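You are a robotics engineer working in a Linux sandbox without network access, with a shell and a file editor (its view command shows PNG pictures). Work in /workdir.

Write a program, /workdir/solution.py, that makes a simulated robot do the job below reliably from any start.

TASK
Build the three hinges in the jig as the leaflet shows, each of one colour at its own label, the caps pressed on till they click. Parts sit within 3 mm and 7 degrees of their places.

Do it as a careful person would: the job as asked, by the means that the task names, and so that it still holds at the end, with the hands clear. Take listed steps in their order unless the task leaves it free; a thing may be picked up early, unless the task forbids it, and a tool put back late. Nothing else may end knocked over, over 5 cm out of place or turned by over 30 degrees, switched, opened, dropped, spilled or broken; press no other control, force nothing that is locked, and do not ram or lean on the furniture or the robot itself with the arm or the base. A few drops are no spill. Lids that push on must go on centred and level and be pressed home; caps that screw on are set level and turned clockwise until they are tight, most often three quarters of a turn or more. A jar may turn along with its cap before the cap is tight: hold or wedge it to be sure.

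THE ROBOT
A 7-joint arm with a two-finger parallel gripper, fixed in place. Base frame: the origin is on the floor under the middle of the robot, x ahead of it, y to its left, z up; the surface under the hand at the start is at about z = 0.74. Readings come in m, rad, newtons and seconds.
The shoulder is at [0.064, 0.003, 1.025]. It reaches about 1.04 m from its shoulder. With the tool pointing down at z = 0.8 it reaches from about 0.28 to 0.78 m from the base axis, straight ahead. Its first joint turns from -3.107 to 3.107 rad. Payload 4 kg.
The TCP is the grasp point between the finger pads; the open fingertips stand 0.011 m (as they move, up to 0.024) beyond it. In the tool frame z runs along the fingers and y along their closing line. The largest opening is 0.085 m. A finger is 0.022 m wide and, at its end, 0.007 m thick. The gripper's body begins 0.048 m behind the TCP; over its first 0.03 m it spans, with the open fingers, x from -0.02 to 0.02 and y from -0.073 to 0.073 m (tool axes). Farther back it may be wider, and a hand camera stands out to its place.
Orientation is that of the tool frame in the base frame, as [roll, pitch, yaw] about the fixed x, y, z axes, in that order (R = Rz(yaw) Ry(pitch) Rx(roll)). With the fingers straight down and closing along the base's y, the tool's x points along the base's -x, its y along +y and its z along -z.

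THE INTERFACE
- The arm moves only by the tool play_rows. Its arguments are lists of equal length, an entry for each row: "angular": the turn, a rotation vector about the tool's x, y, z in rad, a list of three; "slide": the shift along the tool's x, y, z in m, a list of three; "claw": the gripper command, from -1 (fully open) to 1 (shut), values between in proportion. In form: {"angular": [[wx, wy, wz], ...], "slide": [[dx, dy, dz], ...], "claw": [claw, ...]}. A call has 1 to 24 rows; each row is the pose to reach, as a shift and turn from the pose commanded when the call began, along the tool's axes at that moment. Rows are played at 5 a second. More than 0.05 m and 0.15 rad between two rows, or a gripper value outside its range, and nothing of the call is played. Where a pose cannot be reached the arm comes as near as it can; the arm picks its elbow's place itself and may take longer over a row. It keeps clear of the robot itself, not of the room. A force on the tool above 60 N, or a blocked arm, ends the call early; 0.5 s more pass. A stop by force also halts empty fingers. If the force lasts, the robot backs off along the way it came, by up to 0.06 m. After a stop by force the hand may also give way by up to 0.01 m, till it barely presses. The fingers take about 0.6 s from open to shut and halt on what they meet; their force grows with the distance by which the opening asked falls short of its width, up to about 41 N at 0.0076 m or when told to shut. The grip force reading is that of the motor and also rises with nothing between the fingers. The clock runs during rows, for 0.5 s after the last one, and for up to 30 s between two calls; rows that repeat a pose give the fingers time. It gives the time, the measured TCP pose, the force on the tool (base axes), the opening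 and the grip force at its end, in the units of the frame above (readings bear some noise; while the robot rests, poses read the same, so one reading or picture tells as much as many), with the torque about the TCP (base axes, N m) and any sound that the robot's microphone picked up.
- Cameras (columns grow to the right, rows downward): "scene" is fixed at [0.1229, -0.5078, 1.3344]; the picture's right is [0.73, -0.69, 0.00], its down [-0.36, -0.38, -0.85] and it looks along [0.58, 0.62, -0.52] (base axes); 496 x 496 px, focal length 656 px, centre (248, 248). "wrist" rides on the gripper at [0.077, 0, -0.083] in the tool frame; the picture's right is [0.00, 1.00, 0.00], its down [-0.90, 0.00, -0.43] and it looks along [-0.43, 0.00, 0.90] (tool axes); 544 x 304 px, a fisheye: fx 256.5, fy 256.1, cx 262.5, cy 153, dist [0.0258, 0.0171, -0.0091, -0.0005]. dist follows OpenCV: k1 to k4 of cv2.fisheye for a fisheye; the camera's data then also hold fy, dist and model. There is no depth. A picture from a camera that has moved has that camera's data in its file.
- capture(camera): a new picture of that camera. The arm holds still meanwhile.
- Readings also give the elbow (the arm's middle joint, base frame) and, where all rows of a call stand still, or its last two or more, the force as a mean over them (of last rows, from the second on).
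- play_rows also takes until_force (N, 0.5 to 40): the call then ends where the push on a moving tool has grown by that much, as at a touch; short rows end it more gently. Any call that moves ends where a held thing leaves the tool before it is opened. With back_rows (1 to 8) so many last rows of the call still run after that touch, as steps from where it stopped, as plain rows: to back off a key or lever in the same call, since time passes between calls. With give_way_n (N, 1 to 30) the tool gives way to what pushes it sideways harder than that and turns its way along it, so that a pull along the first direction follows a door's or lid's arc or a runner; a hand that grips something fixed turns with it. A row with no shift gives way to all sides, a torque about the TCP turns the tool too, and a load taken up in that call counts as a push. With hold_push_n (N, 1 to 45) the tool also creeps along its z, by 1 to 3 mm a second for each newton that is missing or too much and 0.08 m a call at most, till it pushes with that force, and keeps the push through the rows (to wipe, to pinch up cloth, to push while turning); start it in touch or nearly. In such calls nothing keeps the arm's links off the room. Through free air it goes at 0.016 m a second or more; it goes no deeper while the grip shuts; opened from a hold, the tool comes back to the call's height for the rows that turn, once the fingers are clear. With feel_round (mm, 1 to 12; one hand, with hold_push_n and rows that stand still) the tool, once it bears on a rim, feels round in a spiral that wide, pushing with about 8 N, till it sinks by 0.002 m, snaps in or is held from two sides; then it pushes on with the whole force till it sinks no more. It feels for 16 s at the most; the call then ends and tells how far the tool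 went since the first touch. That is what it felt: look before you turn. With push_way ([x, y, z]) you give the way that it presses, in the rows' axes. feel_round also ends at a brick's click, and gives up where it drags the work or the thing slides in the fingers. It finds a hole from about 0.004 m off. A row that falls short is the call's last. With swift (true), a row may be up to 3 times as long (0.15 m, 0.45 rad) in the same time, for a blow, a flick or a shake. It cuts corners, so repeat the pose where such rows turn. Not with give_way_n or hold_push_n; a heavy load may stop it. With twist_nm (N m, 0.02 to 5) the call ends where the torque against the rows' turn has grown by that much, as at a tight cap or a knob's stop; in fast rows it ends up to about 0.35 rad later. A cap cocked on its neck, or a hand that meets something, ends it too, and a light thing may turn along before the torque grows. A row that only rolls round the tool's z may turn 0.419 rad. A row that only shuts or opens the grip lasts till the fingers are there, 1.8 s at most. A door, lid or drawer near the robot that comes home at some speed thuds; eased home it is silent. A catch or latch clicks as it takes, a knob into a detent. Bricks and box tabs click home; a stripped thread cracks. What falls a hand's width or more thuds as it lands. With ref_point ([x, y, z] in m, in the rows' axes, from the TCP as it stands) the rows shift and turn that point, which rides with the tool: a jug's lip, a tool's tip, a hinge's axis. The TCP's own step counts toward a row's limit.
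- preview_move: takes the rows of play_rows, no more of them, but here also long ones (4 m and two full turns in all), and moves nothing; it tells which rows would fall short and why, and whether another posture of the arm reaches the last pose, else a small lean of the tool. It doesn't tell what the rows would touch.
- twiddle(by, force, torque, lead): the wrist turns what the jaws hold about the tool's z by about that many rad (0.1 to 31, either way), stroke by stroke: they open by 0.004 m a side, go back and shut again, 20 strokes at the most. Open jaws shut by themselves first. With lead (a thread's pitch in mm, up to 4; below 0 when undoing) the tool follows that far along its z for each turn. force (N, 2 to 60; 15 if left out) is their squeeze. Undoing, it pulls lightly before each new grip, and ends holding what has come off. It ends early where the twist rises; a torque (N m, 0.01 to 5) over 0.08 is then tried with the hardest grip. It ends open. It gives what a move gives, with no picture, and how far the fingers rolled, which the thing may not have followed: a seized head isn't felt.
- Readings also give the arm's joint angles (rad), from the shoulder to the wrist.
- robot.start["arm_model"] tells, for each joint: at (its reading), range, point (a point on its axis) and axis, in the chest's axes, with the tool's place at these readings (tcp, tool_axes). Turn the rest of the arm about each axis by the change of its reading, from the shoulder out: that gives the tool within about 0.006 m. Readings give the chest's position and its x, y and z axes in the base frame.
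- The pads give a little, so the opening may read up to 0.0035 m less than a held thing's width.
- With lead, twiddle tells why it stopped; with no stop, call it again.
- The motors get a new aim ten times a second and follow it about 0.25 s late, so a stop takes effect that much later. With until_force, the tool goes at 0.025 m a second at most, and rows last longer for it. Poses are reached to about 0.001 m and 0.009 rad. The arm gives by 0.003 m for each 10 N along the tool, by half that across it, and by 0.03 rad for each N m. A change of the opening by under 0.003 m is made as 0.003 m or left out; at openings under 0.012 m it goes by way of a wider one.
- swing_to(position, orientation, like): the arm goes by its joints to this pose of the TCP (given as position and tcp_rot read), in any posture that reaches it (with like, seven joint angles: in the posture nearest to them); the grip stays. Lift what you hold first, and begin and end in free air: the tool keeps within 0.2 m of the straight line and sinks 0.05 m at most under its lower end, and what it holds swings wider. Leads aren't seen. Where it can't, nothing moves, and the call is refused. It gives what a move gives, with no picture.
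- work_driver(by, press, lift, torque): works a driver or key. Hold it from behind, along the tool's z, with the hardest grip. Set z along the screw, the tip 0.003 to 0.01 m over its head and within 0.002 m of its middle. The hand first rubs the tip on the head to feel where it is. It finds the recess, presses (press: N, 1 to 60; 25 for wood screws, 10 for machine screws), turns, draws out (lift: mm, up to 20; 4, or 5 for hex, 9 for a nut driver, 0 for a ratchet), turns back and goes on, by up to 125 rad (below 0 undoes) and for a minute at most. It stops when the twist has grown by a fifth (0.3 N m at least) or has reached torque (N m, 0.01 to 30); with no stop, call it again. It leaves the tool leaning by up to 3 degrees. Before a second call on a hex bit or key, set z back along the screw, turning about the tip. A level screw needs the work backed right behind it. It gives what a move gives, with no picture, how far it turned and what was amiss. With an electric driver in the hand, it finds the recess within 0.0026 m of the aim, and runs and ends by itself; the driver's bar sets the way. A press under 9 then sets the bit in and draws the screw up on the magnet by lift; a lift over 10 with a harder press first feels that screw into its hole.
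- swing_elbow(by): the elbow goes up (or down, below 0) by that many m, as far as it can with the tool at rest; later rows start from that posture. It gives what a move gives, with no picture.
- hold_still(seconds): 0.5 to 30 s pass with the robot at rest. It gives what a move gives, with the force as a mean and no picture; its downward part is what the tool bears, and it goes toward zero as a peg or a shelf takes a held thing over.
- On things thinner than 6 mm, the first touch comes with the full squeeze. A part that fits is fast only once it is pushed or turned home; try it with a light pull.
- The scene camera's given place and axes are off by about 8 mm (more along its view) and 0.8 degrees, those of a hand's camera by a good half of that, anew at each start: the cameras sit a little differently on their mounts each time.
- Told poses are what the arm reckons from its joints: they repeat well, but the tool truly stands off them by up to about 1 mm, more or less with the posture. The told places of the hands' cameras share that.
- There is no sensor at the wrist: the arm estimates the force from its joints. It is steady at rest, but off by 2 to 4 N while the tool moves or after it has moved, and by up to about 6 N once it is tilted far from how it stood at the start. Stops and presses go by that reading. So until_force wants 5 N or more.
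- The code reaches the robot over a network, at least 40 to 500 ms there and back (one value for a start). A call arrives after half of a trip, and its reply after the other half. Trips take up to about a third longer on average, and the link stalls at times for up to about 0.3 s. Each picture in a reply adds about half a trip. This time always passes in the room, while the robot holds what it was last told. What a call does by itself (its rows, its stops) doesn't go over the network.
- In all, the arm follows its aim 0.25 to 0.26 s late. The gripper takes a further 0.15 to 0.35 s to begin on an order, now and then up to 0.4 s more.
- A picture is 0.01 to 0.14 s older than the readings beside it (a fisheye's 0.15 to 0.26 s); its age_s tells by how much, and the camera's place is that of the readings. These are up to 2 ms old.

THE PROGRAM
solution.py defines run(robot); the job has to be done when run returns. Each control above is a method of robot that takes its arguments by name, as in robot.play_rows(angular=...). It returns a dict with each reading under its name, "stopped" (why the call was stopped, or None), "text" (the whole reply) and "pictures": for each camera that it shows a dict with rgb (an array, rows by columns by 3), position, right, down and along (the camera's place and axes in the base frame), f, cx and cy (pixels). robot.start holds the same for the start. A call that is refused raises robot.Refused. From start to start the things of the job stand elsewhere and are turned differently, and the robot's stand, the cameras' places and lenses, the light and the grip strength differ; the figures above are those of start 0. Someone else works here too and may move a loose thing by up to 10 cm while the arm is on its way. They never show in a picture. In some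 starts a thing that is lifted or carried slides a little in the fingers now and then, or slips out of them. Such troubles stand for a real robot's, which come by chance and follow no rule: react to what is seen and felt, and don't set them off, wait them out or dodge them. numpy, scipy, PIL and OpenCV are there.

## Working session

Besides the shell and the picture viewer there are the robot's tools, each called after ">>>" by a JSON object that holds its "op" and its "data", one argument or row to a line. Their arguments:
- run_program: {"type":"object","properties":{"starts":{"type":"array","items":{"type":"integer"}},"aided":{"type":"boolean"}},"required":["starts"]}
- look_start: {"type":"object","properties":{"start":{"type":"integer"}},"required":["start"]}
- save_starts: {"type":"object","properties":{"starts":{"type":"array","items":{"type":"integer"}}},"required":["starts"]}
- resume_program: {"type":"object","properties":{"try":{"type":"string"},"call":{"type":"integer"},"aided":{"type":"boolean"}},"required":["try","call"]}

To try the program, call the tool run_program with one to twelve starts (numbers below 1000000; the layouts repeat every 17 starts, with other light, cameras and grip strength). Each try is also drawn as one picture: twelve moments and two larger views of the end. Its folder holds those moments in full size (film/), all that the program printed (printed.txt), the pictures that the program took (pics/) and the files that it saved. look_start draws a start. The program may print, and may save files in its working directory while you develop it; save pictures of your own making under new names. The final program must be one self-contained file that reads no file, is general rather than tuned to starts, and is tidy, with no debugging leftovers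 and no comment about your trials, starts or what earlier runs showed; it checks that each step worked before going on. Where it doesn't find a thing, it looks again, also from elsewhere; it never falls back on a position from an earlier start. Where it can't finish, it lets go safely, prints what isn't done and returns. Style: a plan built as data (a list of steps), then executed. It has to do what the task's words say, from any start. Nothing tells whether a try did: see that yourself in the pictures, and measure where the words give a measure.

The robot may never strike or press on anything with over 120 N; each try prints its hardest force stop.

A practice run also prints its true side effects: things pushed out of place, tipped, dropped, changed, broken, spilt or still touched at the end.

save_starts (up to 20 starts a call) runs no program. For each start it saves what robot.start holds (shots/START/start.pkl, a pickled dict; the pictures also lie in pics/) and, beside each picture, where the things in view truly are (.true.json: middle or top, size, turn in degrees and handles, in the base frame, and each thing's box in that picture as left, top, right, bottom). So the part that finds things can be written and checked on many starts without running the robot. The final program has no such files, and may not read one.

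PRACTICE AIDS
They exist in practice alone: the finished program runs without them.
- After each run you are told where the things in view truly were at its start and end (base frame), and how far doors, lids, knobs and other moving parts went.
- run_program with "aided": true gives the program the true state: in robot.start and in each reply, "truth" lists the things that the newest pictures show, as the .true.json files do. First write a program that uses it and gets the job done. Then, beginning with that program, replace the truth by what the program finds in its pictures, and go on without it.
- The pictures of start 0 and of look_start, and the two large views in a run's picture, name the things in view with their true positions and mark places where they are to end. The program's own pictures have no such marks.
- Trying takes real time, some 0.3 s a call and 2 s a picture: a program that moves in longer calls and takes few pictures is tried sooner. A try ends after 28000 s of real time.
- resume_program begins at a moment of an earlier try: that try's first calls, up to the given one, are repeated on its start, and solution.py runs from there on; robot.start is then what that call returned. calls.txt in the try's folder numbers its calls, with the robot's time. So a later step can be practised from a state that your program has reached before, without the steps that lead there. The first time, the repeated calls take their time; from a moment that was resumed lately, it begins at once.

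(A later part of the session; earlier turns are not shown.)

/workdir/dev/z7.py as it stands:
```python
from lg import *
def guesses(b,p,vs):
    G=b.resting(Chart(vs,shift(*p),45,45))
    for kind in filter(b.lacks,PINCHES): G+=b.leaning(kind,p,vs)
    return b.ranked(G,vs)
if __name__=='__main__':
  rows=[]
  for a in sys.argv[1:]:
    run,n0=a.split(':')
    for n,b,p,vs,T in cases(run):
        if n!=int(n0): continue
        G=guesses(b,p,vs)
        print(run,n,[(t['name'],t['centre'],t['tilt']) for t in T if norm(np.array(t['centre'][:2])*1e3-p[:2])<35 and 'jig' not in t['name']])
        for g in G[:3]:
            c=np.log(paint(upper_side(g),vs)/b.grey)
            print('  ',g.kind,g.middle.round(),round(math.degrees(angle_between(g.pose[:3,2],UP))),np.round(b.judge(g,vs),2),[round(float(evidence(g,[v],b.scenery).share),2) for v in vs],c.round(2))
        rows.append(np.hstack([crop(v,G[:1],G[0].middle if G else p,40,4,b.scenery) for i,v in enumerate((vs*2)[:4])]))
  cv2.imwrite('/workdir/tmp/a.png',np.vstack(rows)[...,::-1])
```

>>> {"op": "run_program", "data": {
  "starts": [160,171,174,178,182,186],
  "aided": true
}}

```text
start 160: the program ran to its end; ended at 5945 s after 3129 calls; force stops 0; side effects: none; picture: runs/021_start160/film.png
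truly, at the start (base frame, m): hinge jig middle [0.69, 0.03, 0.761], turned -90.0 degrees; square hinge leaf middle [0.656, 0.311, 0.768], turned 169.0 degrees; hinge pin middle [0.59, 0.19, 0.776], turned -90.0 degrees; bearing washer middle [0.59, 0.058, 0.761], turned -90.0 degrees; round hinge leaf middle [0.79, -0.243, 0.768], turned 35.0 degrees; square hinge leaf middle [0.499, 0.258, 0.746], turned -90.0 degrees; hinge pin middle [0.59, 0.148, 0.776], turned -90.0 degrees; bearing washer middle [0.59, 0.01, 0.761], turned -90.0 degrees; round hinge leaf middle [0.646, -0.314, 0.768], turned 172.0 degrees; square hinge leaf middle [0.79, 0.27, 0.768], turned 0.0 degrees; hinge pin middle [0.59, 0.106, 0.776], turned -90.0 degrees; bearing washer middle [0.59, -0.038, 0.761], turned -90.0 degrees; round hinge leaf middle [0.556, -0.306, 0.768], turned -86.0 degrees; hinge cap middle [0.59, -0.129, 0.762], turned -90.0 degrees; hinge cap middle [0.585, -0.212, 0.759], turned -178.0 degrees; hinge cap middle [0.59, -0.086, 0.762], turned -90.0 degrees
truly, at the end (base frame, m): hinge jig middle [0.69, 0.03, 0.761], turned -90.0 degrees; square hinge leaf middle [0.696, 0.117, 0.778], turned -91.0 degrees; bearing washer middle [0.697, 0.135, 0.798], turned -75.0 degrees; round hinge leaf middle [0.696, 0.151, 0.819], turned 90.0 degrees; square hinge leaf middle [0.696, 0.017, 0.778], turned -91.0 degrees; bearing washer middle [0.696, -0.065, 0.798], turned -87.0 degrees; round hinge leaf middle [0.697, 0.051, 0.819], turned 89.0 degrees; square hinge leaf middle [0.696, -0.083, 0.778], turned -91.0 degrees; bearing washer middle [0.697, 0.035, 0.798], turned -43.0 degrees; round hinge leaf middle [0.696, -0.049, 0.819], turned 90.0 degrees; hinge cap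 middle [0.471, -0.141, 0.749], turned -179.0 degrees; hinge cap middle [0.59, -0.173, 0.762], turned -112.0 degrees; hinge cap middle [0.59, -0.086, 0.762], turned -90.0 degrees; hinge kit board middle [0.66, 0.03, 0.753], turned -90.0 degrees
put the pin on hinge 1: the pin slipped out of the hand
put the pin on hinge 3: the pin slipped out of the hand
put the pin on hinge 3: the pin slipped out of the hand
put the pin on hinge 3: the pin is not where it should be
put the washer on hinge 1: the washer slipped out of the hand
put the washer on hinge 3: the washer slipped out of the hand
put the cap on hinge 1: the cap slipped out of the hand
put the cap on hinge 1: no cap is to be found
put the cap on hinge 1: no cap is to be found
put the cap on hinge 1: no cap is to be found
put the cap on hinge 1: no cap is to be found
put the cap on hinge 1: no cap is to be found
put the cap on hinge 1: no cap is to be found
put the cap on hinge 1: no cap is to be found
put the cap on hinge 1: no cap is to be found
put the cap on hinge 1: no cap is to be found
Not done: put the cap on hinge 1; put the cap on hinge 2; put the cap on hinge 3; take the hand away

start 171: the program ran to its end; ended at 1759 s after 930 calls; force stops 0; side effects: none; picture: runs/021_start171/film.png
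truly, at the start (base frame, m): hinge jig middle [0.74, -0.07, 0.761], turned -90.0 degrees; square hinge leaf middle [0.682, 0.213, 0.768], turned 23.0 degrees; hinge pin middle [0.64, 0.09, 0.776], turned -90.0 degrees; bearing washer middle [0.64, -0.042, 0.761], turned -90.0 degrees; round hinge leaf middle [0.792, -0.31, 0.768], turned 149.0 degrees; square hinge leaf middle [0.585, 0.141, 0.768], turned -101.0 degrees; hinge pin middle [0.64, 0.048, 0.776], turned -90.0 degrees; bearing washer middle [0.64, -0.09, 0.761], turned -90.0 degrees; round hinge leaf middle [0.776, -0.384, 0.768], turned 15.0 degrees; square hinge leaf middle [0.804, 0.224, 0.768], turned -108.0 degrees; hinge pin middle [0.64, 0.006, 0.776], turned -90.0 degrees; bearing washer middle [0.64, -0.138, 0.761], turned -90.0 degrees; round hinge leaf middle [0.63, -0.33, 0.768], turned 88.0 degrees; hinge cap middle [0.64, -0.229, 0.762], turned -90.0 degrees; hinge cap middle [0.64, -0.272, 0.762], turned -90.0 degrees; hinge cap middle [0.64, -0.186, 0.762], turned -90.0 degrees
truly, at the end (base frame, m): hinge jig middle [0.74, -0.07, 0.761], turned -90.0 degrees; square hinge leaf middle [0.746, 0.017, 0.778], turned -90.0 degrees; bearing washer middle [0.747, -0.065, 0.798], turned -90.0 degrees; round hinge leaf middle [0.747, 0.05, 0.819], turned 90.0 degrees; square hinge leaf middle [0.746, -0.083, 0.778], turned -91.0 degrees; bearing washer middle [0.747, 0.035, 0.798], turned -73.0 degrees; round hinge leaf middle [0.747, -0.05, 0.819], turned 90.0 degrees; square hinge leaf middle [0.746, -0.183, 0.778], turned -90.0 degrees; bearing washer middle [0.746, -0.165, 0.798], turned -76.0 degrees; round hinge leaf middle [0.746, -0.149, 0.819], turned 90.0 degrees; hinge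 cap middle [0.747, 0.035, 0.842], turned -29.0 degrees; hinge cap middle [0.747, -0.065, 0.842], turned -157.0 degrees; hinge cap middle [0.746, -0.164, 0.842], turned -90.0 degrees; hinge kit board middle [0.71, -0.07, 0.753], turned -90.0 degrees
put the pin on hinge 2: the pin slipped out of the hand
put the pin on hinge 3: the pin slipped out of the hand
put the round leaf on hinge 1: the round leaf slipped out of the hand
put the round leaf on hinge 2: the round leaf slipped out of the hand
put the cap on hinge 2: the cap slipped out of the hand
The three hinges are built.

start 174: the program ran to its end; ended at 5438 s after 3290 calls; force stops 0; side effects: none; picture: runs/021_start174/film.png
truly, at the start (base frame, m): hinge jig middle [0.369, -0.621, 0.761], turned -120.0 degrees; square hinge leaf middle [0.541, -0.356, 0.768], turned 164.0 degrees; hinge pin middle [0.446, -0.389, 0.776], turned -135.0 degrees; bearing washer middle [0.352, -0.482, 0.761], turned -135.0 degrees; round hinge leaf middle [0.305, -0.859, 0.746], turned -128.0 degrees; square hinge leaf middle [0.476, -0.31, 0.768], turned -3.0 degrees; hinge pin middle [0.416, -0.419, 0.776], turned -135.0 degrees; bearing washer middle [0.318, -0.516, 0.761], turned -135.0 degrees; round hinge leaf middle [0.14, -0.784, 0.768], turned -135.0 degrees; square hinge leaf middle [0.634, -0.377, 0.768], turned 133.0 degrees; hinge pin middle [0.386, -0.448, 0.776], turned -135.0 degrees; bearing washer middle [0.284, -0.55, 0.761], turned -135.0 degrees; round hinge leaf middle [0.098, -0.662, 0.768], turned 71.0 degrees; hinge cap middle [0.22, -0.614, 0.762], turned -135.0 degrees; hinge cap middle [0.179, -0.697, 0.759], turned -130.0 degrees; hinge cap middle [0.25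, -0.584, 0.762], turned -135.0 degrees
truly, at the end (base frame, m): hinge jig middle [0.369, -0.621, 0.761], turned -120.0 degrees; square hinge leaf middle [0.419, -0.549, 0.778], turned -120.0 degrees; hinge pin middle [0.428, -0.534, 0.8], turned -90.0 degrees; bearing washer middle [0.352, -0.482, 0.761], turned -135.0 degrees; round hinge leaf middle [0.218, -0.44, 0.758], turned -31.0 degrees; square hinge leaf middle [0.368, -0.635, 0.778], turned -120.0 degrees; hinge pin middle [0.401, -0.47, 0.754], turned -179.0 degrees; bearing washer middle [0.318, -0.516, 0.761], turned -135.0 degrees; round hinge leaf middle [0.14, -0.784, 0.768], turned -135.0 degrees; square hinge leaf middle [0.318, -0.722, 0.778], turned -120.0 degrees; hinge pin middle [0.377, -0.62, 0.8], turned -149.0 degrees; bearing washer middle [0.284, -0.55, 0.761], turned -135.0 degrees; round hinge leaf middle [0.098, -0.662, 0.768], turned 71.0 degrees; hinge cap middle [0.22, -0.614, 0.762], turned -135.0 degrees; hinge cap middle [0.19, -0.645, 0.762], turned -153.0 degrees; hinge cap middle [0.25, -0.584, 0.762], turned -135.0 degrees
put the pin on hinge 2: the pin slipped out of the hand
put the pin on hinge 2: the hand finds no way to take the pin
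put the pin on hinge 2: the hand finds no way to take the pin
put the pin on hinge 2: the hand finds no way to take the pin
put the pin on hinge 2: the hand finds no way to take the pin
put the pin on hinge 2: the fingers did not get hold of the pin
put the pin on hinge 2: the hand finds no way to take the pin
put the pin on hinge 2: the fingers did not get hold of the pin
put the pin on hinge 2: the pin slipped out of the hand
put the pin on hinge 3: the fingers did not get hold of the pin
put the pin on hinge 3: no pin is to be found
put the pin on hinge 3: no pin is to be found
put the pin on hinge 3: no pin is to be found
put the pin on hinge 3: no pin is to be found
put the pin on hinge 3: no pin is to be found
put the pin on hinge 3: no pin is to be found
put the pin on hinge 3: no pin is to be found
put the pin on hinge 3: no pin is to be found
put the pin on hinge 3: no pin is to be found
Not done: put the pin on hinge 3; put the washer on hinge 1; put the washer on hinge 2; put the washer on hinge 3; put the round leaf on hinge 1; put the round leaf on hinge 2; put the round leaf on hinge 3; put the cap on hinge 1; put the cap on hinge 2; put the cap on hinge 3; take the hand away

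start 178: the program ran to its end; ended at 4787 s after 2470 calls; force stops 0; side effects: none; picture: runs/021_start178/film.png
truly, at the start (base frame, m): hinge jig middle [0.66, 0.05, 0.761], turned -95.0 degrees; square hinge leaf middle [0.697, 0.398, 0.768], turned -86.0 degrees; hinge pin middle [0.59, 0.24, 0.776], turned -90.0 degrees; bearing washer middle [0.59, 0.108, 0.761], turned -90.0 degrees; round hinge leaf middle [0.72, -0.166, 0.768], turned 26.0 degrees; square hinge leaf middle [0.548, 0.28, 0.768], turned -147.0 degrees; hinge pin middle [0.59, 0.198, 0.776], turned -90.0 degrees; bearing washer middle [0.59, 0.06, 0.761], turned -90.0 degrees; round hinge leaf middle [0.621, -0.192, 0.768], turned 93.0 degrees; square hinge leaf middle [0.797, 0.364, 0.768], turned -108.0 degrees; hinge pin middle [0.59, 0.156, 0.776], turned -90.0 degrees; bearing washer middle [0.59, 0.012, 0.761], turned -90.0 degrees; round hinge leaf middle [0.568, -0.182, 0.768], turned -126.0 degrees; hinge cap middle [0.59, -0.079, 0.762], turned -90.0 degrees; hinge cap middle [0.59, -0.122, 0.762], turned -90.0 degrees; hinge cap middle [0.59, -0.036, 0.762], turned -90.0 degrees
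truly, at the end (base frame, m): hinge jig middle [0.66, 0.05, 0.761], turned -95.0 degrees; square hinge leaf middle [0.673, 0.136, 0.778], turned -95.0 degrees; hinge pin middle [0.659, -0.045, 0.8], turned -125.0 degrees; bearing washer middle [0.659, -0.045, 0.798], turned -111.0 degrees; round hinge leaf middle [0.676, 0.17, 0.819], turned 85.0 degrees; square hinge leaf middle [0.665, 0.036, 0.778], turned -95.0 degrees; bearing washer middle [0.675, 0.154, 0.798], turned -8.0 degrees; round hinge leaf middle [0.619, -0.001, 0.77], turned -41.0 degrees; square hinge leaf middle [0.657, -0.063, 0.778], turned -95.0 degrees; hinge pin middle [0.667, 0.054, 0.8], turned -95.0 degrees; bearing washer middle [0.667, 0.055, 0.798], turned -128.0 degrees; round hinge leaf middle [0.568, -0.182, 0.768], turned -126.0 degrees; hinge cap middle [0.59, -0.079, 0.762], turned -90.0 degrees; hinge cap middle [0.59, -0.122, 0.762], turned -90.0 degrees; hinge cap middle [0.59, -0.036, 0.762], turned -90.0 degrees; hinge kit board middle [0.66, 0.08, 0.753], turned -90.0 degrees
put the square leaf on hinge 1: the square leaf slipped out of the hand
put the pin on hinge 1: the pin slipped out of the hand
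put the pin on hinge 1: the pin slipped out of the hand
put the washer on hinge 1: the washer slipped out of the hand
put the washer on hinge 1: the washer slipped out of the hand
put the washer on hinge 3: the washer slipped out of the hand
put the round leaf on hinge 2: the round leaf slipped out of the hand
put the round leaf on hinge 2: the hand finds no way to take the round leaf
put the round leaf on hinge 2: the hand finds no way to take the round leaf
put the round leaf on hinge 2: the hand finds no way to take the round leaf
put the round leaf on hinge 2: no round leaf is to be found
put the round leaf on hinge 2: no round leaf is to be found
put the round leaf on hinge 2: no round leaf is to be found
put the round leaf on hinge 2: no round leaf is to be found
put the round leaf on hinge 2: no round leaf is to be found
put the round leaf on hinge 2: no round leaf is to be found
Not done: put the round leaf on hinge 2; put the round leaf on hinge 3; put the cap on hinge 1; put the cap on hinge 2; put the cap on hinge 3; take the hand away

start 182: the program ran to its end; ended at 1943 s after 895 calls; force stops 0; side effects: none; picture: runs/021_start182/film.png
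truly, at the start (base frame, m): hinge jig middle [0.767, -0.017, 0.761], turned 110.0 degrees; square hinge leaf middle [0.712, 0.267, 0.768], turned -84.0 degrees; hinge pin middle [0.64, 0.19, 0.776], turned -90.0 degrees; bearing washer middle [0.64, 0.058, 0.761], turned -90.0 degrees; round hinge leaf middle [0.799, -0.237, 0.768], turned -168.0 degrees; square hinge leaf middle [0.623, 0.235, 0.768], turned -12.0 degrees; hinge pin middle [0.64, 0.148, 0.776], turned -90.0 degrees; bearing washer middle [0.64, 0.01, 0.761], turned -90.0 degrees; round hinge leaf middle [0.718, -0.305, 0.768], turned -65.0 degrees; square hinge leaf middle [0.829, 0.269, 0.768], turned 15.0 degrees; hinge pin middle [0.64, 0.106, 0.776], turned -90.0 degrees; bearing washer middle [0.64, -0.038, 0.761], turned -90.0 degrees; round hinge leaf middle [0.572, -0.315, 0.768], turned -79.0 degrees; hinge cap middle [0.64, -0.129, 0.762], turned -90.0 degrees; hinge cap middle [0.64, -0.172, 0.762], turned -90.0 degrees; hinge cap middle [0.64, -0.086, 0.762], turned -90.0 degrees
truly, at the end (base frame, m): hinge jig middle [0.767, -0.017, 0.761], turned 110.0 degrees; square hinge leaf middle [0.791, -0.101, 0.778], turned 110.0 degrees; bearing washer middle [0.764, -0.024, 0.798], turned -86.0 degrees; round hinge leaf middle [0.803, -0.133, 0.819], turned -70.0 degrees; square hinge leaf middle [0.757, -0.007, 0.778], turned 110.0 degrees; bearing washer middle [0.797, -0.118, 0.798], turned -4.0 degrees; round hinge leaf middle [0.769, -0.039, 0.819], turned -71.0 degrees; square hinge leaf middle [0.724, 0.087, 0.778], turned 110.0 degrees; bearing washer middle [0.73, 0.07, 0.798], turned -38.0 degrees; round hinge leaf middle [0.735, 0.056, 0.819], turned -70.0 degrees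; hinge cap middle [0.797, -0.119, 0.842], turned -25.0 degrees; hinge cap middle [0.764, -0.024, 0.842], turned -70.0 degrees; hinge cap middle [0.73, 0.07, 0.842], turned -96.0 degrees; hinge kit board middle [0.71, 0.03, 0.753], turned -90.0 degrees
put the pin on hinge 1: the pin slipped out of the hand
put the pin on hinge 2: the pin slipped out of the hand
put the washer on hinge 1: the washer slipped out of the hand
put the washer on hinge 1: the washer slipped out of the hand
put the round leaf on hinge 2: the round leaf slipped out of the hand
put the round leaf on hinge 2: the round leaf slipped out of the hand
put the cap on hinge 3: the cap slipped out of the hand
The three hinges are built.

start 186: the program ran to its end; ended at 6188 s after 3203 calls; force stops 0; side effects: none; picture: runs/021_start186/film.png
truly, at the start (base frame, m): hinge jig middle [0.668, 0.006, 0.761], turned -70.0 degrees; square hinge leaf middle [0.576, 0.259, 0.768], turned 109.0 degrees; hinge pin middle [0.54, 0.19, 0.776], turned -90.0 degrees; bearing washer middle [0.54, 0.058, 0.761], turned -90.0 degrees; round hinge leaf middle [0.692, -0.23, 0.768], turned 82.0 degrees; square hinge leaf middle [0.466, 0.26, 0.752], turned 19.0 degrees; hinge pin middle [0.54, 0.148, 0.776], turned -90.0 degrees; bearing washer middle [0.54, 0.01, 0.761], turned -90.0 degrees; round hinge leaf middle [0.661, -0.332, 0.768], turned 165.0 degrees; square hinge leaf middle [0.691, 0.276, 0.768], turned -11.0 degrees; hinge pin middle [0.54, 0.106, 0.776], turned -90.0 degrees; bearing washer middle [0.54, -0.038, 0.761], turned -90.0 degrees; round hinge leaf middle [0.501, -0.267, 0.768], turned 113.0 degrees; hinge cap middle [0.54, -0.129, 0.762], turned -90.0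 degrees; hinge cap middle [0.563, -0.207, 0.759], turned 19.0 degrees; hinge cap middle [0.54, -0.086, 0.762], turned -90.0 degrees
truly, at the end (base frame, m): hinge jig middle [0.668, 0.006, 0.761], turned -70.0 degrees; square hinge leaf middle [0.644, 0.09, 0.778], turned -70.0 degrees; bearing washer middle [0.707, -0.081, 0.798], turned -99.0 degrees; round hinge leaf middle [0.632, 0.122, 0.819], turned 110.0 degrees; square hinge leaf middle [0.678, -0.004, 0.778], turned -71.0 degrees; bearing washer middle [0.672, 0.013, 0.798], turned -80.0 degrees; round hinge leaf middle [0.667, 0.028, 0.819], turned 110.0 degrees; square hinge leaf middle [0.713, -0.098, 0.778], turned -70.0 degrees; round hinge leaf middle [0.702, -0.066, 0.819], turned 110.0 degrees; hinge cap middle [0.392, 0.416, 0.749], turned -118.0 degrees; hinge cap middle [0.54, -0.172, 0.762], turned -115.0 degrees; hinge cap middle [0.54, -0.087, 0.762], turned -89.0 degrees; hinge kit board middle [0.61, 0.03, 0.753], turned -90.0 degrees; hinge leaflet middle [0.878, 0.037, 0.873], turned -89.0 degrees
put the square leaf on hinge 1: the square leaf slipped out of the hand
put the pin on hinge 3: the pin slipped out of the hand
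put the pin on hinge 3: the pin slipped out of the hand
put the pin on hinge 3: the pin slipped out of the hand
put the washer on hinge 1: the washer slipped out of the hand
put the round leaf on hinge 1: the round leaf slipped out of the hand
put the round leaf on hinge 1: the round leaf slipped out of the hand
put the round leaf on hinge 1: the round leaf slipped out of the hand
put the round leaf on hinge 3: the round leaf slipped out of the hand
put the cap on hinge 1: the cap slipped out of the hand
put the cap on hinge 1: the cap slipped out of the hand
put the cap on hinge 1: no cap is to be found
put the cap on hinge 1: no cap is to be found
put the cap on hinge 1: no cap is to be found
put the cap on hinge 1: no cap is to be found
put the cap on hinge 1: no cap is to be found
put the cap on hinge 1: no cap is to be found
put the cap on hinge 1: no cap is to be found
put the cap on hinge 1: no cap is to be found
Not done: put the cap on hinge 1; put the cap on hinge 2; put the cap on hinge 3; take the hand away
```

```bash
cd /workdir && sed -n '/===== cap 0/,$p' runs/021_start160/trace.txt | cut -c1-230 | head -50; echo; echo ------; sed -n '/===== cap 0/,$p' runs/021_start186/trace.txt | cut -c1-230 | head -80
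```

```text
[816] ===== cap 0
[816] plan c0.8 g0.7 w18 r605 p0 h-60 -> r710 p0 h15 round leaf
[820] locate [-0.22 -0.35 -0.  ] e0.75 off [ 0.4 -1.3  0.9] tilt 0/0
[826] picked w 17.5 grip change [-0.73  0.   -0.36  0.    0.    0.  ]
[829] FORCED DROP cap [ 592. -123.  853.]
[829] TROUBLE in lower_into the cap slipped out of the hand
[829] TROUBLE in carry the cap slipped out of the hand
[829] TROUBLE in mount_part the cap slipped out of the hand
[831] ===== cap 0
[845] recognise [ 591. -122.  763.] 5s []
[860] recognise [561. -78. 763.] 18s ['cap e0.53 off [-0.1 -0.6  0.4] tilt 90/94']
[860] plan c7.8 g1.0 w18 r564 p-4 h-59 -> r489 p4 h-90 None
[866] locate [0. 0. 0.] e0.60 off [-0.2 -0.7  0.5] tilt 90/94
[871]     touch [558.9 -74.6 774.3]
[873] floor felt -0.5 at off [-0.47  0.61 -0.09]
[875] picked w 17.5 grip change [-0.72  0.   -0.06  0.    0.    0.  ]
[879] in hand foot [-0.43  0.04 -0.07] turn [ 0.01  1.07 -1.44] e0.11 off [-0.2 -0.7  0.2] tilt 82/86
[879] host shift [0. 0. 0.] goal [ 470.47 -132.61  766.26]
[884] lowered: foot off [ 0.06 -0.36 -0.36] force [-0.8  0.1  3.6] w 17.5
[905] recognise [ 471. -140.  753.] 6s []
[936] search 0 known 14 hints [[475, -139, 0], [833, -168, 0], [707, 8, 0]]
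[953] recognise [ 475. -139.  753.] 6s []
[973] recognise [ 833. -168.  753.] 9s []
[994] recognise [707.   8. 785.] 7s []
[1059] search 1 known 14 hints []
[1150] search 2 known 14 hints []
[1150] TROUBLE in mount_part no cap is to be found
[1152] ===== cap 0
[1183] search 0 known 14 hints [[477, -139, 0], [709, 6, 0], [831, 106, 0]]
[1201] recognise [ 477. -139.  753.] 6s []
[1222] recognise [709.   6. 785.] 7s []
[1237] recognise [831. 106. 753.] 8s []
[1303] search 1 known 14 hints []
[1390] search 2 known 14 hints []
[1390] TROUBLE in mount_part no cap is to be found
[1392] ===== cap 0
[1423] search 0 known 14 hints [[475, -139, 0], [831, 10, 0], [709, 6, 0]]
[1443] recognise [ 475. -139.  753.] 6s []
[1465] recognise [831.  10. 753.] 9s []
[1487] recognise [709.   6. 785.] 7s []
[1551] search 1 known 14 hints []
[1641] search 2 known 14 hints []
[1641] TROUBLE in mount_part no cap is to be found
[1643] ===== cap 0
[1674] search 0 known 14 hints [[477, -139, 0], [926, 452, 0], [707, 6, 0]]
[1694] recognise [ 477. -139.  753.] 5s []
[1714] recognise [926. 452. 753.] 5s []
[1733] recognise [707.   6. 785.] 5s []
[1799] search 1 known 14 hints []
[1887] search 2 known 14 hints []

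------
[1080] ===== cap 0
[1080] plan c0.7 g0.7 w18 r555 p0 h-60 -> r646 p-0 h5 round leaf
[1084] locate [ 0.29  0.1  -0.  ] e0.78 off [-0.3  0.1  1. ] tilt 0/0
[1090] picked w 17.7 grip change [-0.7   0.   -0.06  0.    0.    0.  ]
[1093] FORCED DROP cap [573. -47. 860.]
[1093] TROUBLE in lower_into the cap slipped out of the hand
[1093] TROUBLE in carry the cap slipped out of the hand
[1093] TROUBLE in mount_part the cap slipped out of the hand
[1095] ===== cap 0
[1110] recognise [573. -49. 763.] 7s ['cap e0.45 off [-1.3  1.   1. ] tilt 0/0']
[1110] plan c0.7 g0.7 w18 r574 p0 h0 -> r646 p-0 h5 round leaf
[1114] locate [0.7  0.01 0.  ] e0.48 off [-0.6  1.   1. ] tilt 0/0
[1120] picked w 17.9 grip change [-0.14  0.    0.16  0.    0.    0.  ]
[1123] FORCED DROP cap [601.  20. 872.]
[1123] TROUBLE in lower_into the cap slipped out of the hand
[1123] TROUBLE in carry the cap slipped out of the hand
[1123] TROUBLE in mount_part the cap slipped out of the hand
[1125] ===== cap 0
[1142] recognise [601.  19. 763.] 12s []
[1159] recognise [603.  50. 763.] 12s ['cap e0.55 off [0.2 0.3 0.5] tilt 94/94']
[1159] plan c6.9 g1.2 w18 r592 p12 h-15 -> r574 p4 h150 None
[1164] locate [0. 0. 0.] e0.36 off [0.2 0.4 0.4] tilt 94/94
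[1169]     touch [590.2  54.4 775.4]
[1171] floor felt -4.0 at off [-0.6  -0.07  2.45]
[1173] picked w 17.7 grip change [ 1.13  0.   -3.07  0.   -0.    0.  ]
[1177] in hand foot [ 0.34  0.04 -3.68] turn [-0.68  1.09  6.64] e0.48 off [ 0.2 -0.  -0.1] tilt 86/86
[1177] host shift [0. 0. 0.] goal [400.76 410.53 768.34]
[1182] lowered: foot off [0.24 0.31 0.33] force [-1.6  0.7  1.8] w 17.7
[1204] recognise [391. 416. 753.] 6s []
[1238] search 0 known 14 hints [[397, 409, 749], [400, 405, 0], [696, -13, 0], [704, 63, 0]]
[1255] recognise [397. 409. 753.] 7s []
[1279] recognise [696. -13. 785.] 6s []
[1294] recognise [704.  63. 763.] 11s []
[1358] search 1 known 14 hints []
[1449] search 2 known 14 hints []
[1449] TROUBLE in mount_part no cap is to be found
[1451] ===== cap 0
[1484] search 0 known 14 hints [[400, 405, 0], [696, -11, 0], [704, 65, 0]]
[1501] recognise [400. 405. 753.] 5s []
[1524] recognise [696. -11. 785.] 5s []
[1537] recognise [704.  65. 763.] 8s []
[1603] search 1 known 14 hints []
[1694] search 2 known 14 hints []
[1694] TROUBLE in mount_part no cap is to be found
[1696] ===== cap 0
[1728] search 0 known 14 hints [[397, 409, 749], [400, 405, 0], [696, -13, 0], [650, 185, 0]]
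[1745] recognise [397. 409. 753.] 6s []
[1769] recognise [696. -13. 785.] 6s []
[1791] recognise [650. 185. 763.] 10s []
[1858] search 1 known 14 hints []
[1949] search 2 known 14 hints []
[1949] TROUBLE in mount_part no cap is to be found
[1951] ===== cap 0
[1984] search 0 known 14 hints [[398, 405, 0], [696, -13, 0], [658, 87, 0]]
[2001] recognise [398. 405. 753.] 6s []
[2019] recognise [696. -13. 785.] 7s []
[2040] recognise [658.  87. 785.] 7s []
[2105] search 1 known 14 hints []
[2197] search 2 known 14 hints []
[2197] TROUBLE in mount_part no cap is to be found
[2199] ===== cap 0
[2232] search 0 known 14 hints [[397, 409, 749], [398, 405, 0], [696, -13, 0], [658, 85, 0]]
[2249] recognise [397. 409. 753.] 8s []
[2267] recognise [696. -13. 785.] 8s []
[2288] recognise [658.  85. 785.] 7s []
[2353] search 1 known 14 hints []
[2447] search 2 known 14 hints []
[2447] TROUBLE in mount_part no cap is to be found
[2449] ===== cap 0
[2482] search 0 known 14 hints [[397, 409, 749], [398, 405, 0], [696, -13, 0], [658, 85, 0]]
[2499] recognise [397. 409. 753.] 8s []
[2517] recognise [696. -13. 785.] 10s []
[2537] recognise [658.  85. 785.] 14s []
[2601] search 1 known 14 hints []
[2694] search 2 known 14 hints []
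[2694] TROUBLE in mount_part no cap is to be found
[2696] ===== cap 0
[2729] search 0 known 14 hints [[397, 408, 749], [400, 405, 0], [696, -13, 0], [650, 185, 0]]
[2745] recognise [397. 408. 753.] 10s []
[2768] recognise [696. -13. 785.] 8s []
```

```bash
cd /workdir && dev/py dev/z7.py 021_start160:905 021_start160:953 021_start186:1204
```

```text
021_start160 905 [('hinge cap', [0.471, -0.141, 0.749], 90)]
021_start160 953 [('hinge cap', [0.471, -0.141, 0.749], 90)]
021_start186 1204 [('hinge cap', [0.392, 0.416, 0.749], 94)]
```

View /workdir/tmp/a.png

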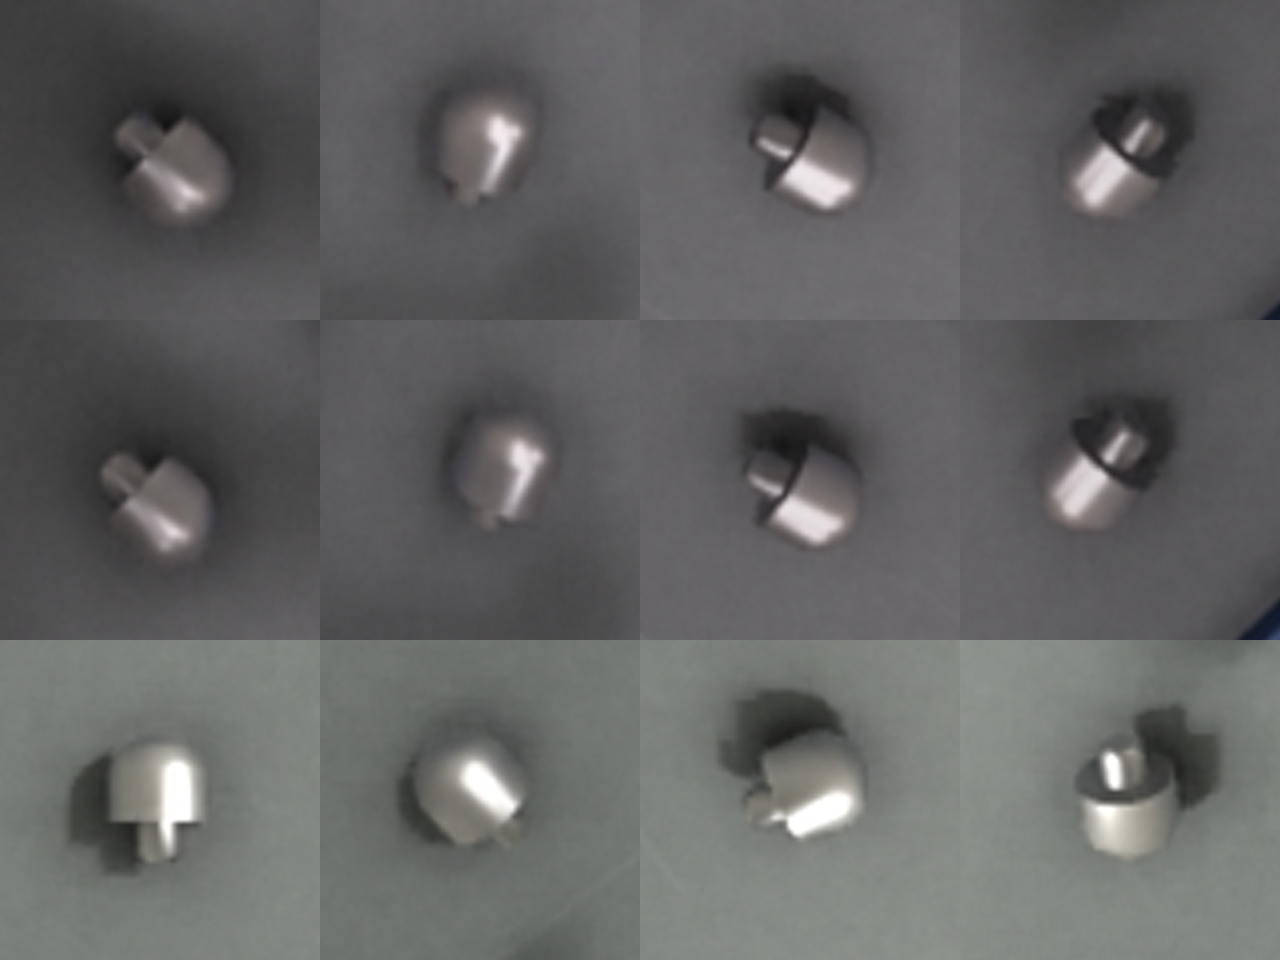

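```bash
cd /workdir && cat dev/c4.py dev/r2.py; sed -n '/===== pin 1/,$p' runs/021_start174/trace.txt | grep -v "TROUBLE in \(carry\|pick\|lower\)" | cut -c1-200 | head -120
```

```text
from lg import *
rows=[]
for spec in sys.argv[1:]:
  run,ns=spec.split(':')
  for n,b,p,vs,T in cases(run):
    if str(n) in ns.split(','):
        t=near(T,'cap',p);c=np.array(t['centre'])*1e3;print(n,'true',c,t.get('turn'),t.get('tilt'),'place',p.round())
        gs=[g for g in b.resting(Chart(vs,shift(*p),45,45)) if g.kind=='cap']+b.leaning('cap',p,vs)
        gs=sorted(gs,key=lambda g:-b.judge(g,vs).weight)
        for g in gs[:5]: print('  d%.1f z%.0f yaw%.0f'%(norm(g.middle-c),g.pose[2,2]*10,math.degrees(bearing(g.pose[:3,2]))),np.round(b.judge(g,vs),2),'edge %.2f'%evidence(g,vs,b.scenery).share,[round(bl.match(g),2) for bl in b.blots(g,vs)],b.is_vacant(g),b.is_plausible(g,vs))
        g=min(gs[:5],key=lambda g:norm(g.middle-c));row=[]
        for v,bl in zip(vs,b.blots(g,vs)):
            x,y=v.pixels(g.middle[None])[0].astype(int);im=cv2.resize(cv2.copyMakeBorder(v.picture['rgb'],40,40,40,40,0)[y:y+80,x:x+80],(160,160),interpolation=cv2.INTER_CUBIC);o=np.zeros_like(im);o[...,2]=90
            for q,w in zip(((v.pixels(bl.points)-(x-40,y-40))*2).astype(int),getattr(bl,'oddness',[])): cv2.circle(o,tuple(q),2,[float(255*w/bl.oddness.max())]*3,-1)
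            for q in ((v.trace(g,b.scenery)[1]-(x-40,y-40))*2).astype(int): cv2.circle(o,tuple(q),1,(255,0,0),-1)
            row.append(np.vstack([im,o]))
        rows.append(np.hstack(row))
cv2.imwrite('/workdir/tmp/a.png',np.vstack(rows)[...,::-1])
"replays all close examinations and compares with the truth"
from z6 import *
def runs(pats): return [r.split('/')[-1] for pat in pats for r in sorted(glob.glob('/workdir/runs/'+pat+'*'))]
if __name__=='__main__':
  for run in runs(sys.argv[1:]):
    if not any('state' in o for o in LOG(run)): continue
    seen=set()
    for n,b,p,vs,T in cases(run):
        key=(len(b.parts),sum(q.placed for q in b.parts),tuple((p[:2]//20).astype(int)))
        if key in seen: continue
        seen.add(key)
        there=[(nm,c) for nm,c in lost(b,T) if norm((c-p)[:2])<45];pre=list(b.parts);t0=time.time();b.hints=[]
        b.recognise(p,vs);new=[q for q in b.parts if q not in pre]
        def d(x): return min([norm(x-c) for _,c in there] or [99])
        if there or new or b.hints: print(run[4:],n,[(nm.replace('hinge ',''),round(norm((c-p)[:2]))) for nm,c in there],'->',['%s%s d%.1f t%.0f e%.2f w%.0f'%(q.kind,'+h'*q.holder,d(moved(q.pose,q.own_shape.middle)),math.degrees(angle_between(q.pose[:3,2],UP)),*b.judge(q,vs)) for q in new],['hint d%.0f'%d(h) for h in b.hints],'%.0fs'%(time.time()-t0),flush=True)
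[344] ===== pin 1
[344] plan c0.6 g0.4 w8 r589 p8 h-90 -> r724 p8 h-60 square leaf
[348] locate [-0.07 -0.06  0.  ] e0.68 off [-0.   0.1  0.9] tilt 0/0
[354] picked w 8.1 grip change [-0.02  0.    0.38  0.   -0.    0.  ]
[357] FORCED DROP pin [ 414. -427.  859.]
[357] TROUBLE in mount_part the pin slipped out of the hand
[359] ===== pin 1
[372] recognise [ 413. -428.  762.] 8s []
[403] search 0 known 14 hints [[401, -471, 754], [402, -468, 0], [233, -427, 0], [375, -651, 0], [263, -876, 744]]
[416] recognise [ 401. -471.  762.] 5s ['pin e0.49 off [ 2.2 -0.9  3.9] tilt 90/83']
[416] TROUBLE in mount_part the hand finds no way to take the pin
[418] ===== pin 1
[431] recognise [ 403. -471.  762.] 6s ['pin e0.50 off [ 1.9 -0.7  3.6] tilt 90/83']
[431] TROUBLE in mount_part the hand finds no way to take the pin
[433] ===== pin 1
[447] recognise [ 403. -471.  762.] 5s ['pin e0.53 off [ 0.9 -0.9  0.1] tilt 90/90']
[447] TROUBLE in mount_part the hand finds no way to take the pin
[449] ===== pin 1
[462] recognise [ 402. -471.  762.] 4s ['pin e0.43 off [-0.1 -0.6  6.5] tilt 90/75']
[462] TROUBLE in mount_part the hand finds no way to take the pin
[464] ===== pin 1
[477] recognise [ 401. -471.  762.] 4s ['pin e0.38 off [4.4 0.6 8.1] tilt 90/67']
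[477] plan c6.0 g2.3 w8 r624 p-25 h-61 -> r596 p41 h60 pin holder
[484] locate [-0.49 -3.79 -0.  ] e0.32 off [ 3.1 -3.2  8.4] tilt 90/67
[488]     touch [ 401.1 -479.1  786.1]
[488] TROUBLE in mount_part the fingers did not get hold of the pin
[490] ===== pin 1
[505] recognise [ 404. -473.  762.] 4s ['pin e0.42 off [1.9 0.4 9. ] tilt 90/69']
[505] TROUBLE in mount_part the hand finds no way to take the pin
[507] ===== pin 1
[520] recognise [ 403. -470.  762.] 4s []
[551] search 0 known 14 hints [[361, -706, 754], [403, -467, 0], [233, -427, 0], [375, -651, 0]]
[565] recognise [ 361. -706.  762.] 8s []
[579] recognise [ 403. -467.  762.] 4s ['pin e0.38 off [-1.2  1.1 12.6] tilt 90/59']
[579] plan c2.6 g1.4 w8 r628 p2 h82 -> r593 p-57 h45 pin holder
[583] locate [ 1.32  0.81 -0.  ] e0.35 off [ 0.5  1.9 12.6] tilt 90/59
[590] floor felt -1.1 at off [-0.72 -0.04 -0.74]
[591] TROUBLE in mount_part the fingers did not get hold of the pin
[593] ===== pin 1
[606] recognise [ 401. -468.  762.] 4s []
[637] search 0 known 14 hints [[273, -865, 744], [233, -427, 0], [403, -467, 0], [375, -651, 0], [351, -724, 754]]
[660] recognise [ 273. -865.  752.] 4s []
[675] recognise [ 233. -427.  752.] 5s []
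[688] recognise [ 403. -467.  762.] 4s []
[705] recognise [ 375. -651.  784.] 6s []
[726] recognise [ 351. -724.  762.] 6s []
[726] plan c0.5 g0.4 w8 r590 p8 h-60 -> r724 p8 h-60 square leaf
[731] locate [0.3  0.07 0.  ] e0.58 off [-0.5 -0.6  0.9] tilt 0/0
[737] picked w 8.1 grip change [ 0.74  0.    0.59  0.   -0.    0.  ]
[740] FORCED DROP pin [ 386. -447.  856.]
[740] TROUBLE in mount_part the pin slipped out of the hand
[742] ===== pin 1
[756] recognise [ 386. -448.  762.] 4s ['pin+h e0.63 off [ 0.4 -0.6  0.8] tilt 0/0']
[787] search 0 known 14 hints [[361, -707, 754], [233, -427, 0], [403, -467, 0], [375, -651, 0], [688, -446, 754]]
[800] recognise [ 361. -707.  762.] 5s []
[815] recognise [ 233. -427.  752.] 10s []
[828] recognise [ 403. -467.  762.] 5s []
[845] recognise [ 375. -651.  784.] 8s []
[863] recognise [ 688. -446.  752.] 5s []
[863] plan c0.5 g0.4 w8 r590 p8 h-60 -> r724 p8 h-60 square leaf
[868] locate [0.12 0.11 0.  ] e0.63 off [ 0.5 -0.5  0.8] tilt 0/0
[874] picked w 8.1 grip change [ 0.21  0.   -0.34  0.   -0.    0.  ]
[877] in hand foot [ 0.08  0.3  -0.  ] turn [-3.61  1.11 -8.6 ] e0.37 off [-0.4 -0.6 -0.2] tilt 1/0
[877] host shift [-0.11 -0.03  0.  ] goal [ 376.16 -617.99  827.36]
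[882] lowered: foot off [ 0.02 -0.01 -0.46] force [-3.   3.7  5.5] w 8.1
[886] seat True [-0.08 -0.1   0.    2.81 -8.17 -0.04] e0.52 off [ 0.5 -0.3  0.9] tilt 0/0
[886] ===== pin 2
[917] search 0 known 14 hints [[700, -433, 754], [403, -467, 0], [233, -427, 0], [375, -651, 0]]
[933] recognise [ 700. -433.  762.] 9s []
[947] recognise [ 403. -467.  762.] 5s ['pin e0.38 off [-1.3  0.7 13. ] tilt 90/58']
[947] plan c2.4 g1.5 w8 r627 p-9 h-98 -> r598 p49 h-150 pin holder
[952] locate [0.29 1.6  0.  ] e0.53 off [ 0.1  2.4 13.3] tilt 90/58
[957] TROUBLE in mount_part the fingers did not get hold of the pin
[959] ===== pin 2
[972] recognise [ 401. -468.  762.] 8s []
[1003] search 0 known 14 hints [[359, -710, 754], [233, -427, 0], [403, -467, 0], [374, -652, 0]]
[1016] recognise [ 359. -710.  762.] 13s []
[1030] recognise [ 233. -427.  752.] 5s []
[1043] recognise [ 403. -467.  762.] 4s []
[1060] recognise [ 374. -652.  784.] 5s []
[1124] search 1 known 14 hints []
[1217] search 2 known 14 hints []
[1217] TROUBLE in mount_part no pin is to be found
[1219] ===== pin 2
[1250] search 0 known 14 hints [[346, -733, 754], [233, -427, 0], [403, -467, 0], [374, -652, 0]]
[1268] recognise [ 346. -733.  762.] 11s []
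[1285] recognise [ 233. -427.  752.] 4s []
[1298] recognise [ 403. -467.  762.] 4s []
[1315] recognise [ 374. -652.  784.] 5s []
[1379] search 1 known 14 hints []
[1471] search 2 known 14 hints []
[1471] TROUBLE in mount_part no pin is to be found
[1473] ===== pin 2
[1504] search 0 known 14 hints [[356, -783, 744], [233, -427, 0], [403, -467, 0], [375, -651, 0], [363, -702, 754]]
[1524] recognise [ 356. -783.  752.] 6s []
[1540] recognise [ 233. -427.  752.] 5s []
[1555] recognise [ 403. -467.  762.] 4s []
[1573] recognise [ 375. -651.  784.] 6s []
[1589] recognise [ 363. -702.  762.] 5s []
[1655] search 1 known 14 hints []
[1744] search 2 known 14 hints []
[1744] TROUBLE in mount_part no pin is to be found
[1746] ===== pin 2
[1777] search 0 known 14 hints [[361, -707, 754], [233, -427, 0], [403, -467, 0], [374, -652, 0]]
[1791] recognise [ 361. -707.  762.] 5s []
[1804] recognise [ 233. -427.  752.] 4s []
[1817] recognise [ 403. -467.  762.] 4s []
[1834] recognise [ 374. -652.  784.] 4s []
[1898] search 1 known 14 hints []
[1986] search 2 known 14 hints []
[1986] TROUBLE in mount_part no pin is to be found
[1988] ===== pin 2
[2019] search 0 known 14 hints [[358, -711, 754], [233, -427, 0], [403, -467, 0], [375, -651, 0]]
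[2040] recognise [ 358. -711.  762.] 5s []
[2054] recognise [ 233. -427.  752.] 5s []
[2067] recognise [ 403. -467.  762.] 5s []
[2084] recognise [ 375. -651.  784.] 5s []
[2148] search 1 known 14 hints []
[2241] search 2 known 14 hints [[379, -638, 776]]
[2256] recognise [ 379. -638.  784.] 5s []
```

```bash
cd /workdir && sed -n '/===== round leaf 1/,$p' runs/021_start178/trace.txt | grep -v "TROUBLE in \(carry\|pick\|lower\)" | cut -c1-200 | head -30
```

```text
[804] ===== round leaf 1
[804] plan c0.5 g0.4 w18 r655 p-0 h-87 -> r668 p0 h-95 pin
[810] locate [ 0.34 -0.16  0.  ] e0.80 off [ 0.   0.7 -0.1] tilt 0/0
[816] picked w 17.1 grip change [ 0.01  0.   -0.6   0.    0.    0.  ]
[821] FORCED DROP round leaf [653. -27. 882.]
[821] TROUBLE in mount_part the round leaf slipped out of the hand
[823] ===== round leaf 1
[837] recognise [652. -12. 784.] 28s []
[875] search 0 known 14 hints [[609, 10, 0], [675, 72, 0], [685, 126, 0]]
[895] recognise [609.  10. 762.] 24s ['round leaf e0.70 off [-0.3  0.2  0.2] tilt 74/74']
[895] TROUBLE in mount_part the hand finds no way to take the round leaf
[897] ===== round leaf 1
[912] recognise [619.  -1. 762.] 36s ['round leaf e0.66 off [-0.4  0.3  0.2] tilt 74/74']
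[912] TROUBLE in mount_part the hand finds no way to take the round leaf
[914] ===== round leaf 1
[929] recognise [619.  -1. 762.] 26s ['round leaf e0.66 off [-0.5  0.2  0.3] tilt 74/73']
[929] TROUBLE in mount_part the hand finds no way to take the round leaf
[931] ===== round leaf 1
[946] recognise [619.  -1. 762.] 33s []
[984] search 0 known 14 hints [[609, 12, 0], [637, -6, 0], [675, 72, 0]]
[1002] recognise [609.  12. 762.] 23s []
[1017] recognise [637.  -6. 784.] 24s []
[1035] recognise [675.  72. 784.] 22s []
[1099] search 1 known 14 hints []
[1187] search 2 known 14 hints []
[1187] TROUBLE in mount_part no round leaf is to be found
[1189] ===== round leaf 1
[1226] search 0 known 14 hints [[522, 380, 768], [609, 10, 0], [637, -6, 0], [675, 72, 0]]
[1241] recognise [522. 380. 762.] 24s []
[1259] recognise [609.  10. 762.] 24s []
```

```bash
cd /workdir && dev/py dev/z7.py 021_start174:416 021_start174:447 021_start174:579 021_start178:895
```

```text
021_start174 416 [('hinge pin', [0.401, -0.47, 0.754], 90), ('hinge pin', [0.387, -0.448, 0.776], 0)]
   pin [ 403. -471.  758.] 83 [ 0.48 29.92] [0.5, 0.42, 0.85, 0.32] [-0.24 -0.23 -0.26]
   pin [ 402. -471.  754.] 90 [ 0.47 28.83] [0.6, 0.2, 0.62, 0.5] [0.07 0.07 0.02]
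   pin [ 402. -471.  754.] 90 [ 0.44 25.39] [0.49, 0.4, 0.28, 0.58] [-0.05 -0.06 -0.09]
021_start174 447 [('hinge pin', [0.401, -0.47, 0.754], 90), ('hinge pin', [0.387, -0.448, 0.776], 0)]
   pin [ 402. -471.  754.] 90 [ 0.53 34.63] [0.69, 0.53, 0.28, 0.55] [-0.03 -0.03 -0.07]
   pin [ 402. -471.  754.] 90 [ 0.52 33.25] [0.67, 0.52, 0.26, 0.54] [-0.03 -0.02 -0.06]
   pin [ 402. -471.  754.] 90 [ 0.52 33.14] [0.67, 0.52, 0.26, 0.55] [-0.03 -0.02 -0.06]
021_start174 579 [('hinge pin', [0.401, -0.47, 0.754], 90), ('hinge pin', [0.387, -0.448, 0.776], 0)]
   pin [ 403. -471.  758.] 84 [ 0.48 29.53] [0.47, 0.4, 0.9, 0.33] [-0.15 -0.16 -0.2 ]
   pin [ 405. -470.  762.] 73 [ 0.47 26.49] [0.43, 0.25, 0.89, 0.35] [-0.37 -0.32 -0.31]
   pin [ 402. -471.  754.] 90 [ 0.43 25.53] [0.44, 0.48, 0.26, 0.57] [-0.06 -0.07 -0.11]
021_start178 895 [('round hinge leaf', [0.619, -0.001, 0.77], 74)]
   round leaf [619.  -1. 770.] 74 [  0.7  116.05] [0.7, 0.68, 0.71, 0.72] [ 0.07 -0.22 -1.32]
   round leaf [619.  -1. 770.] 74 [  0.7  115.41] [0.69, 0.68, 0.7, 0.72] [ 0.07 -0.22 -1.32]
   round leaf [619.  -1. 770.] 74 [  0.7 115.1] [0.7, 0.68, 0.71, 0.71] [ 0.07 -0.22 -1.32]
```

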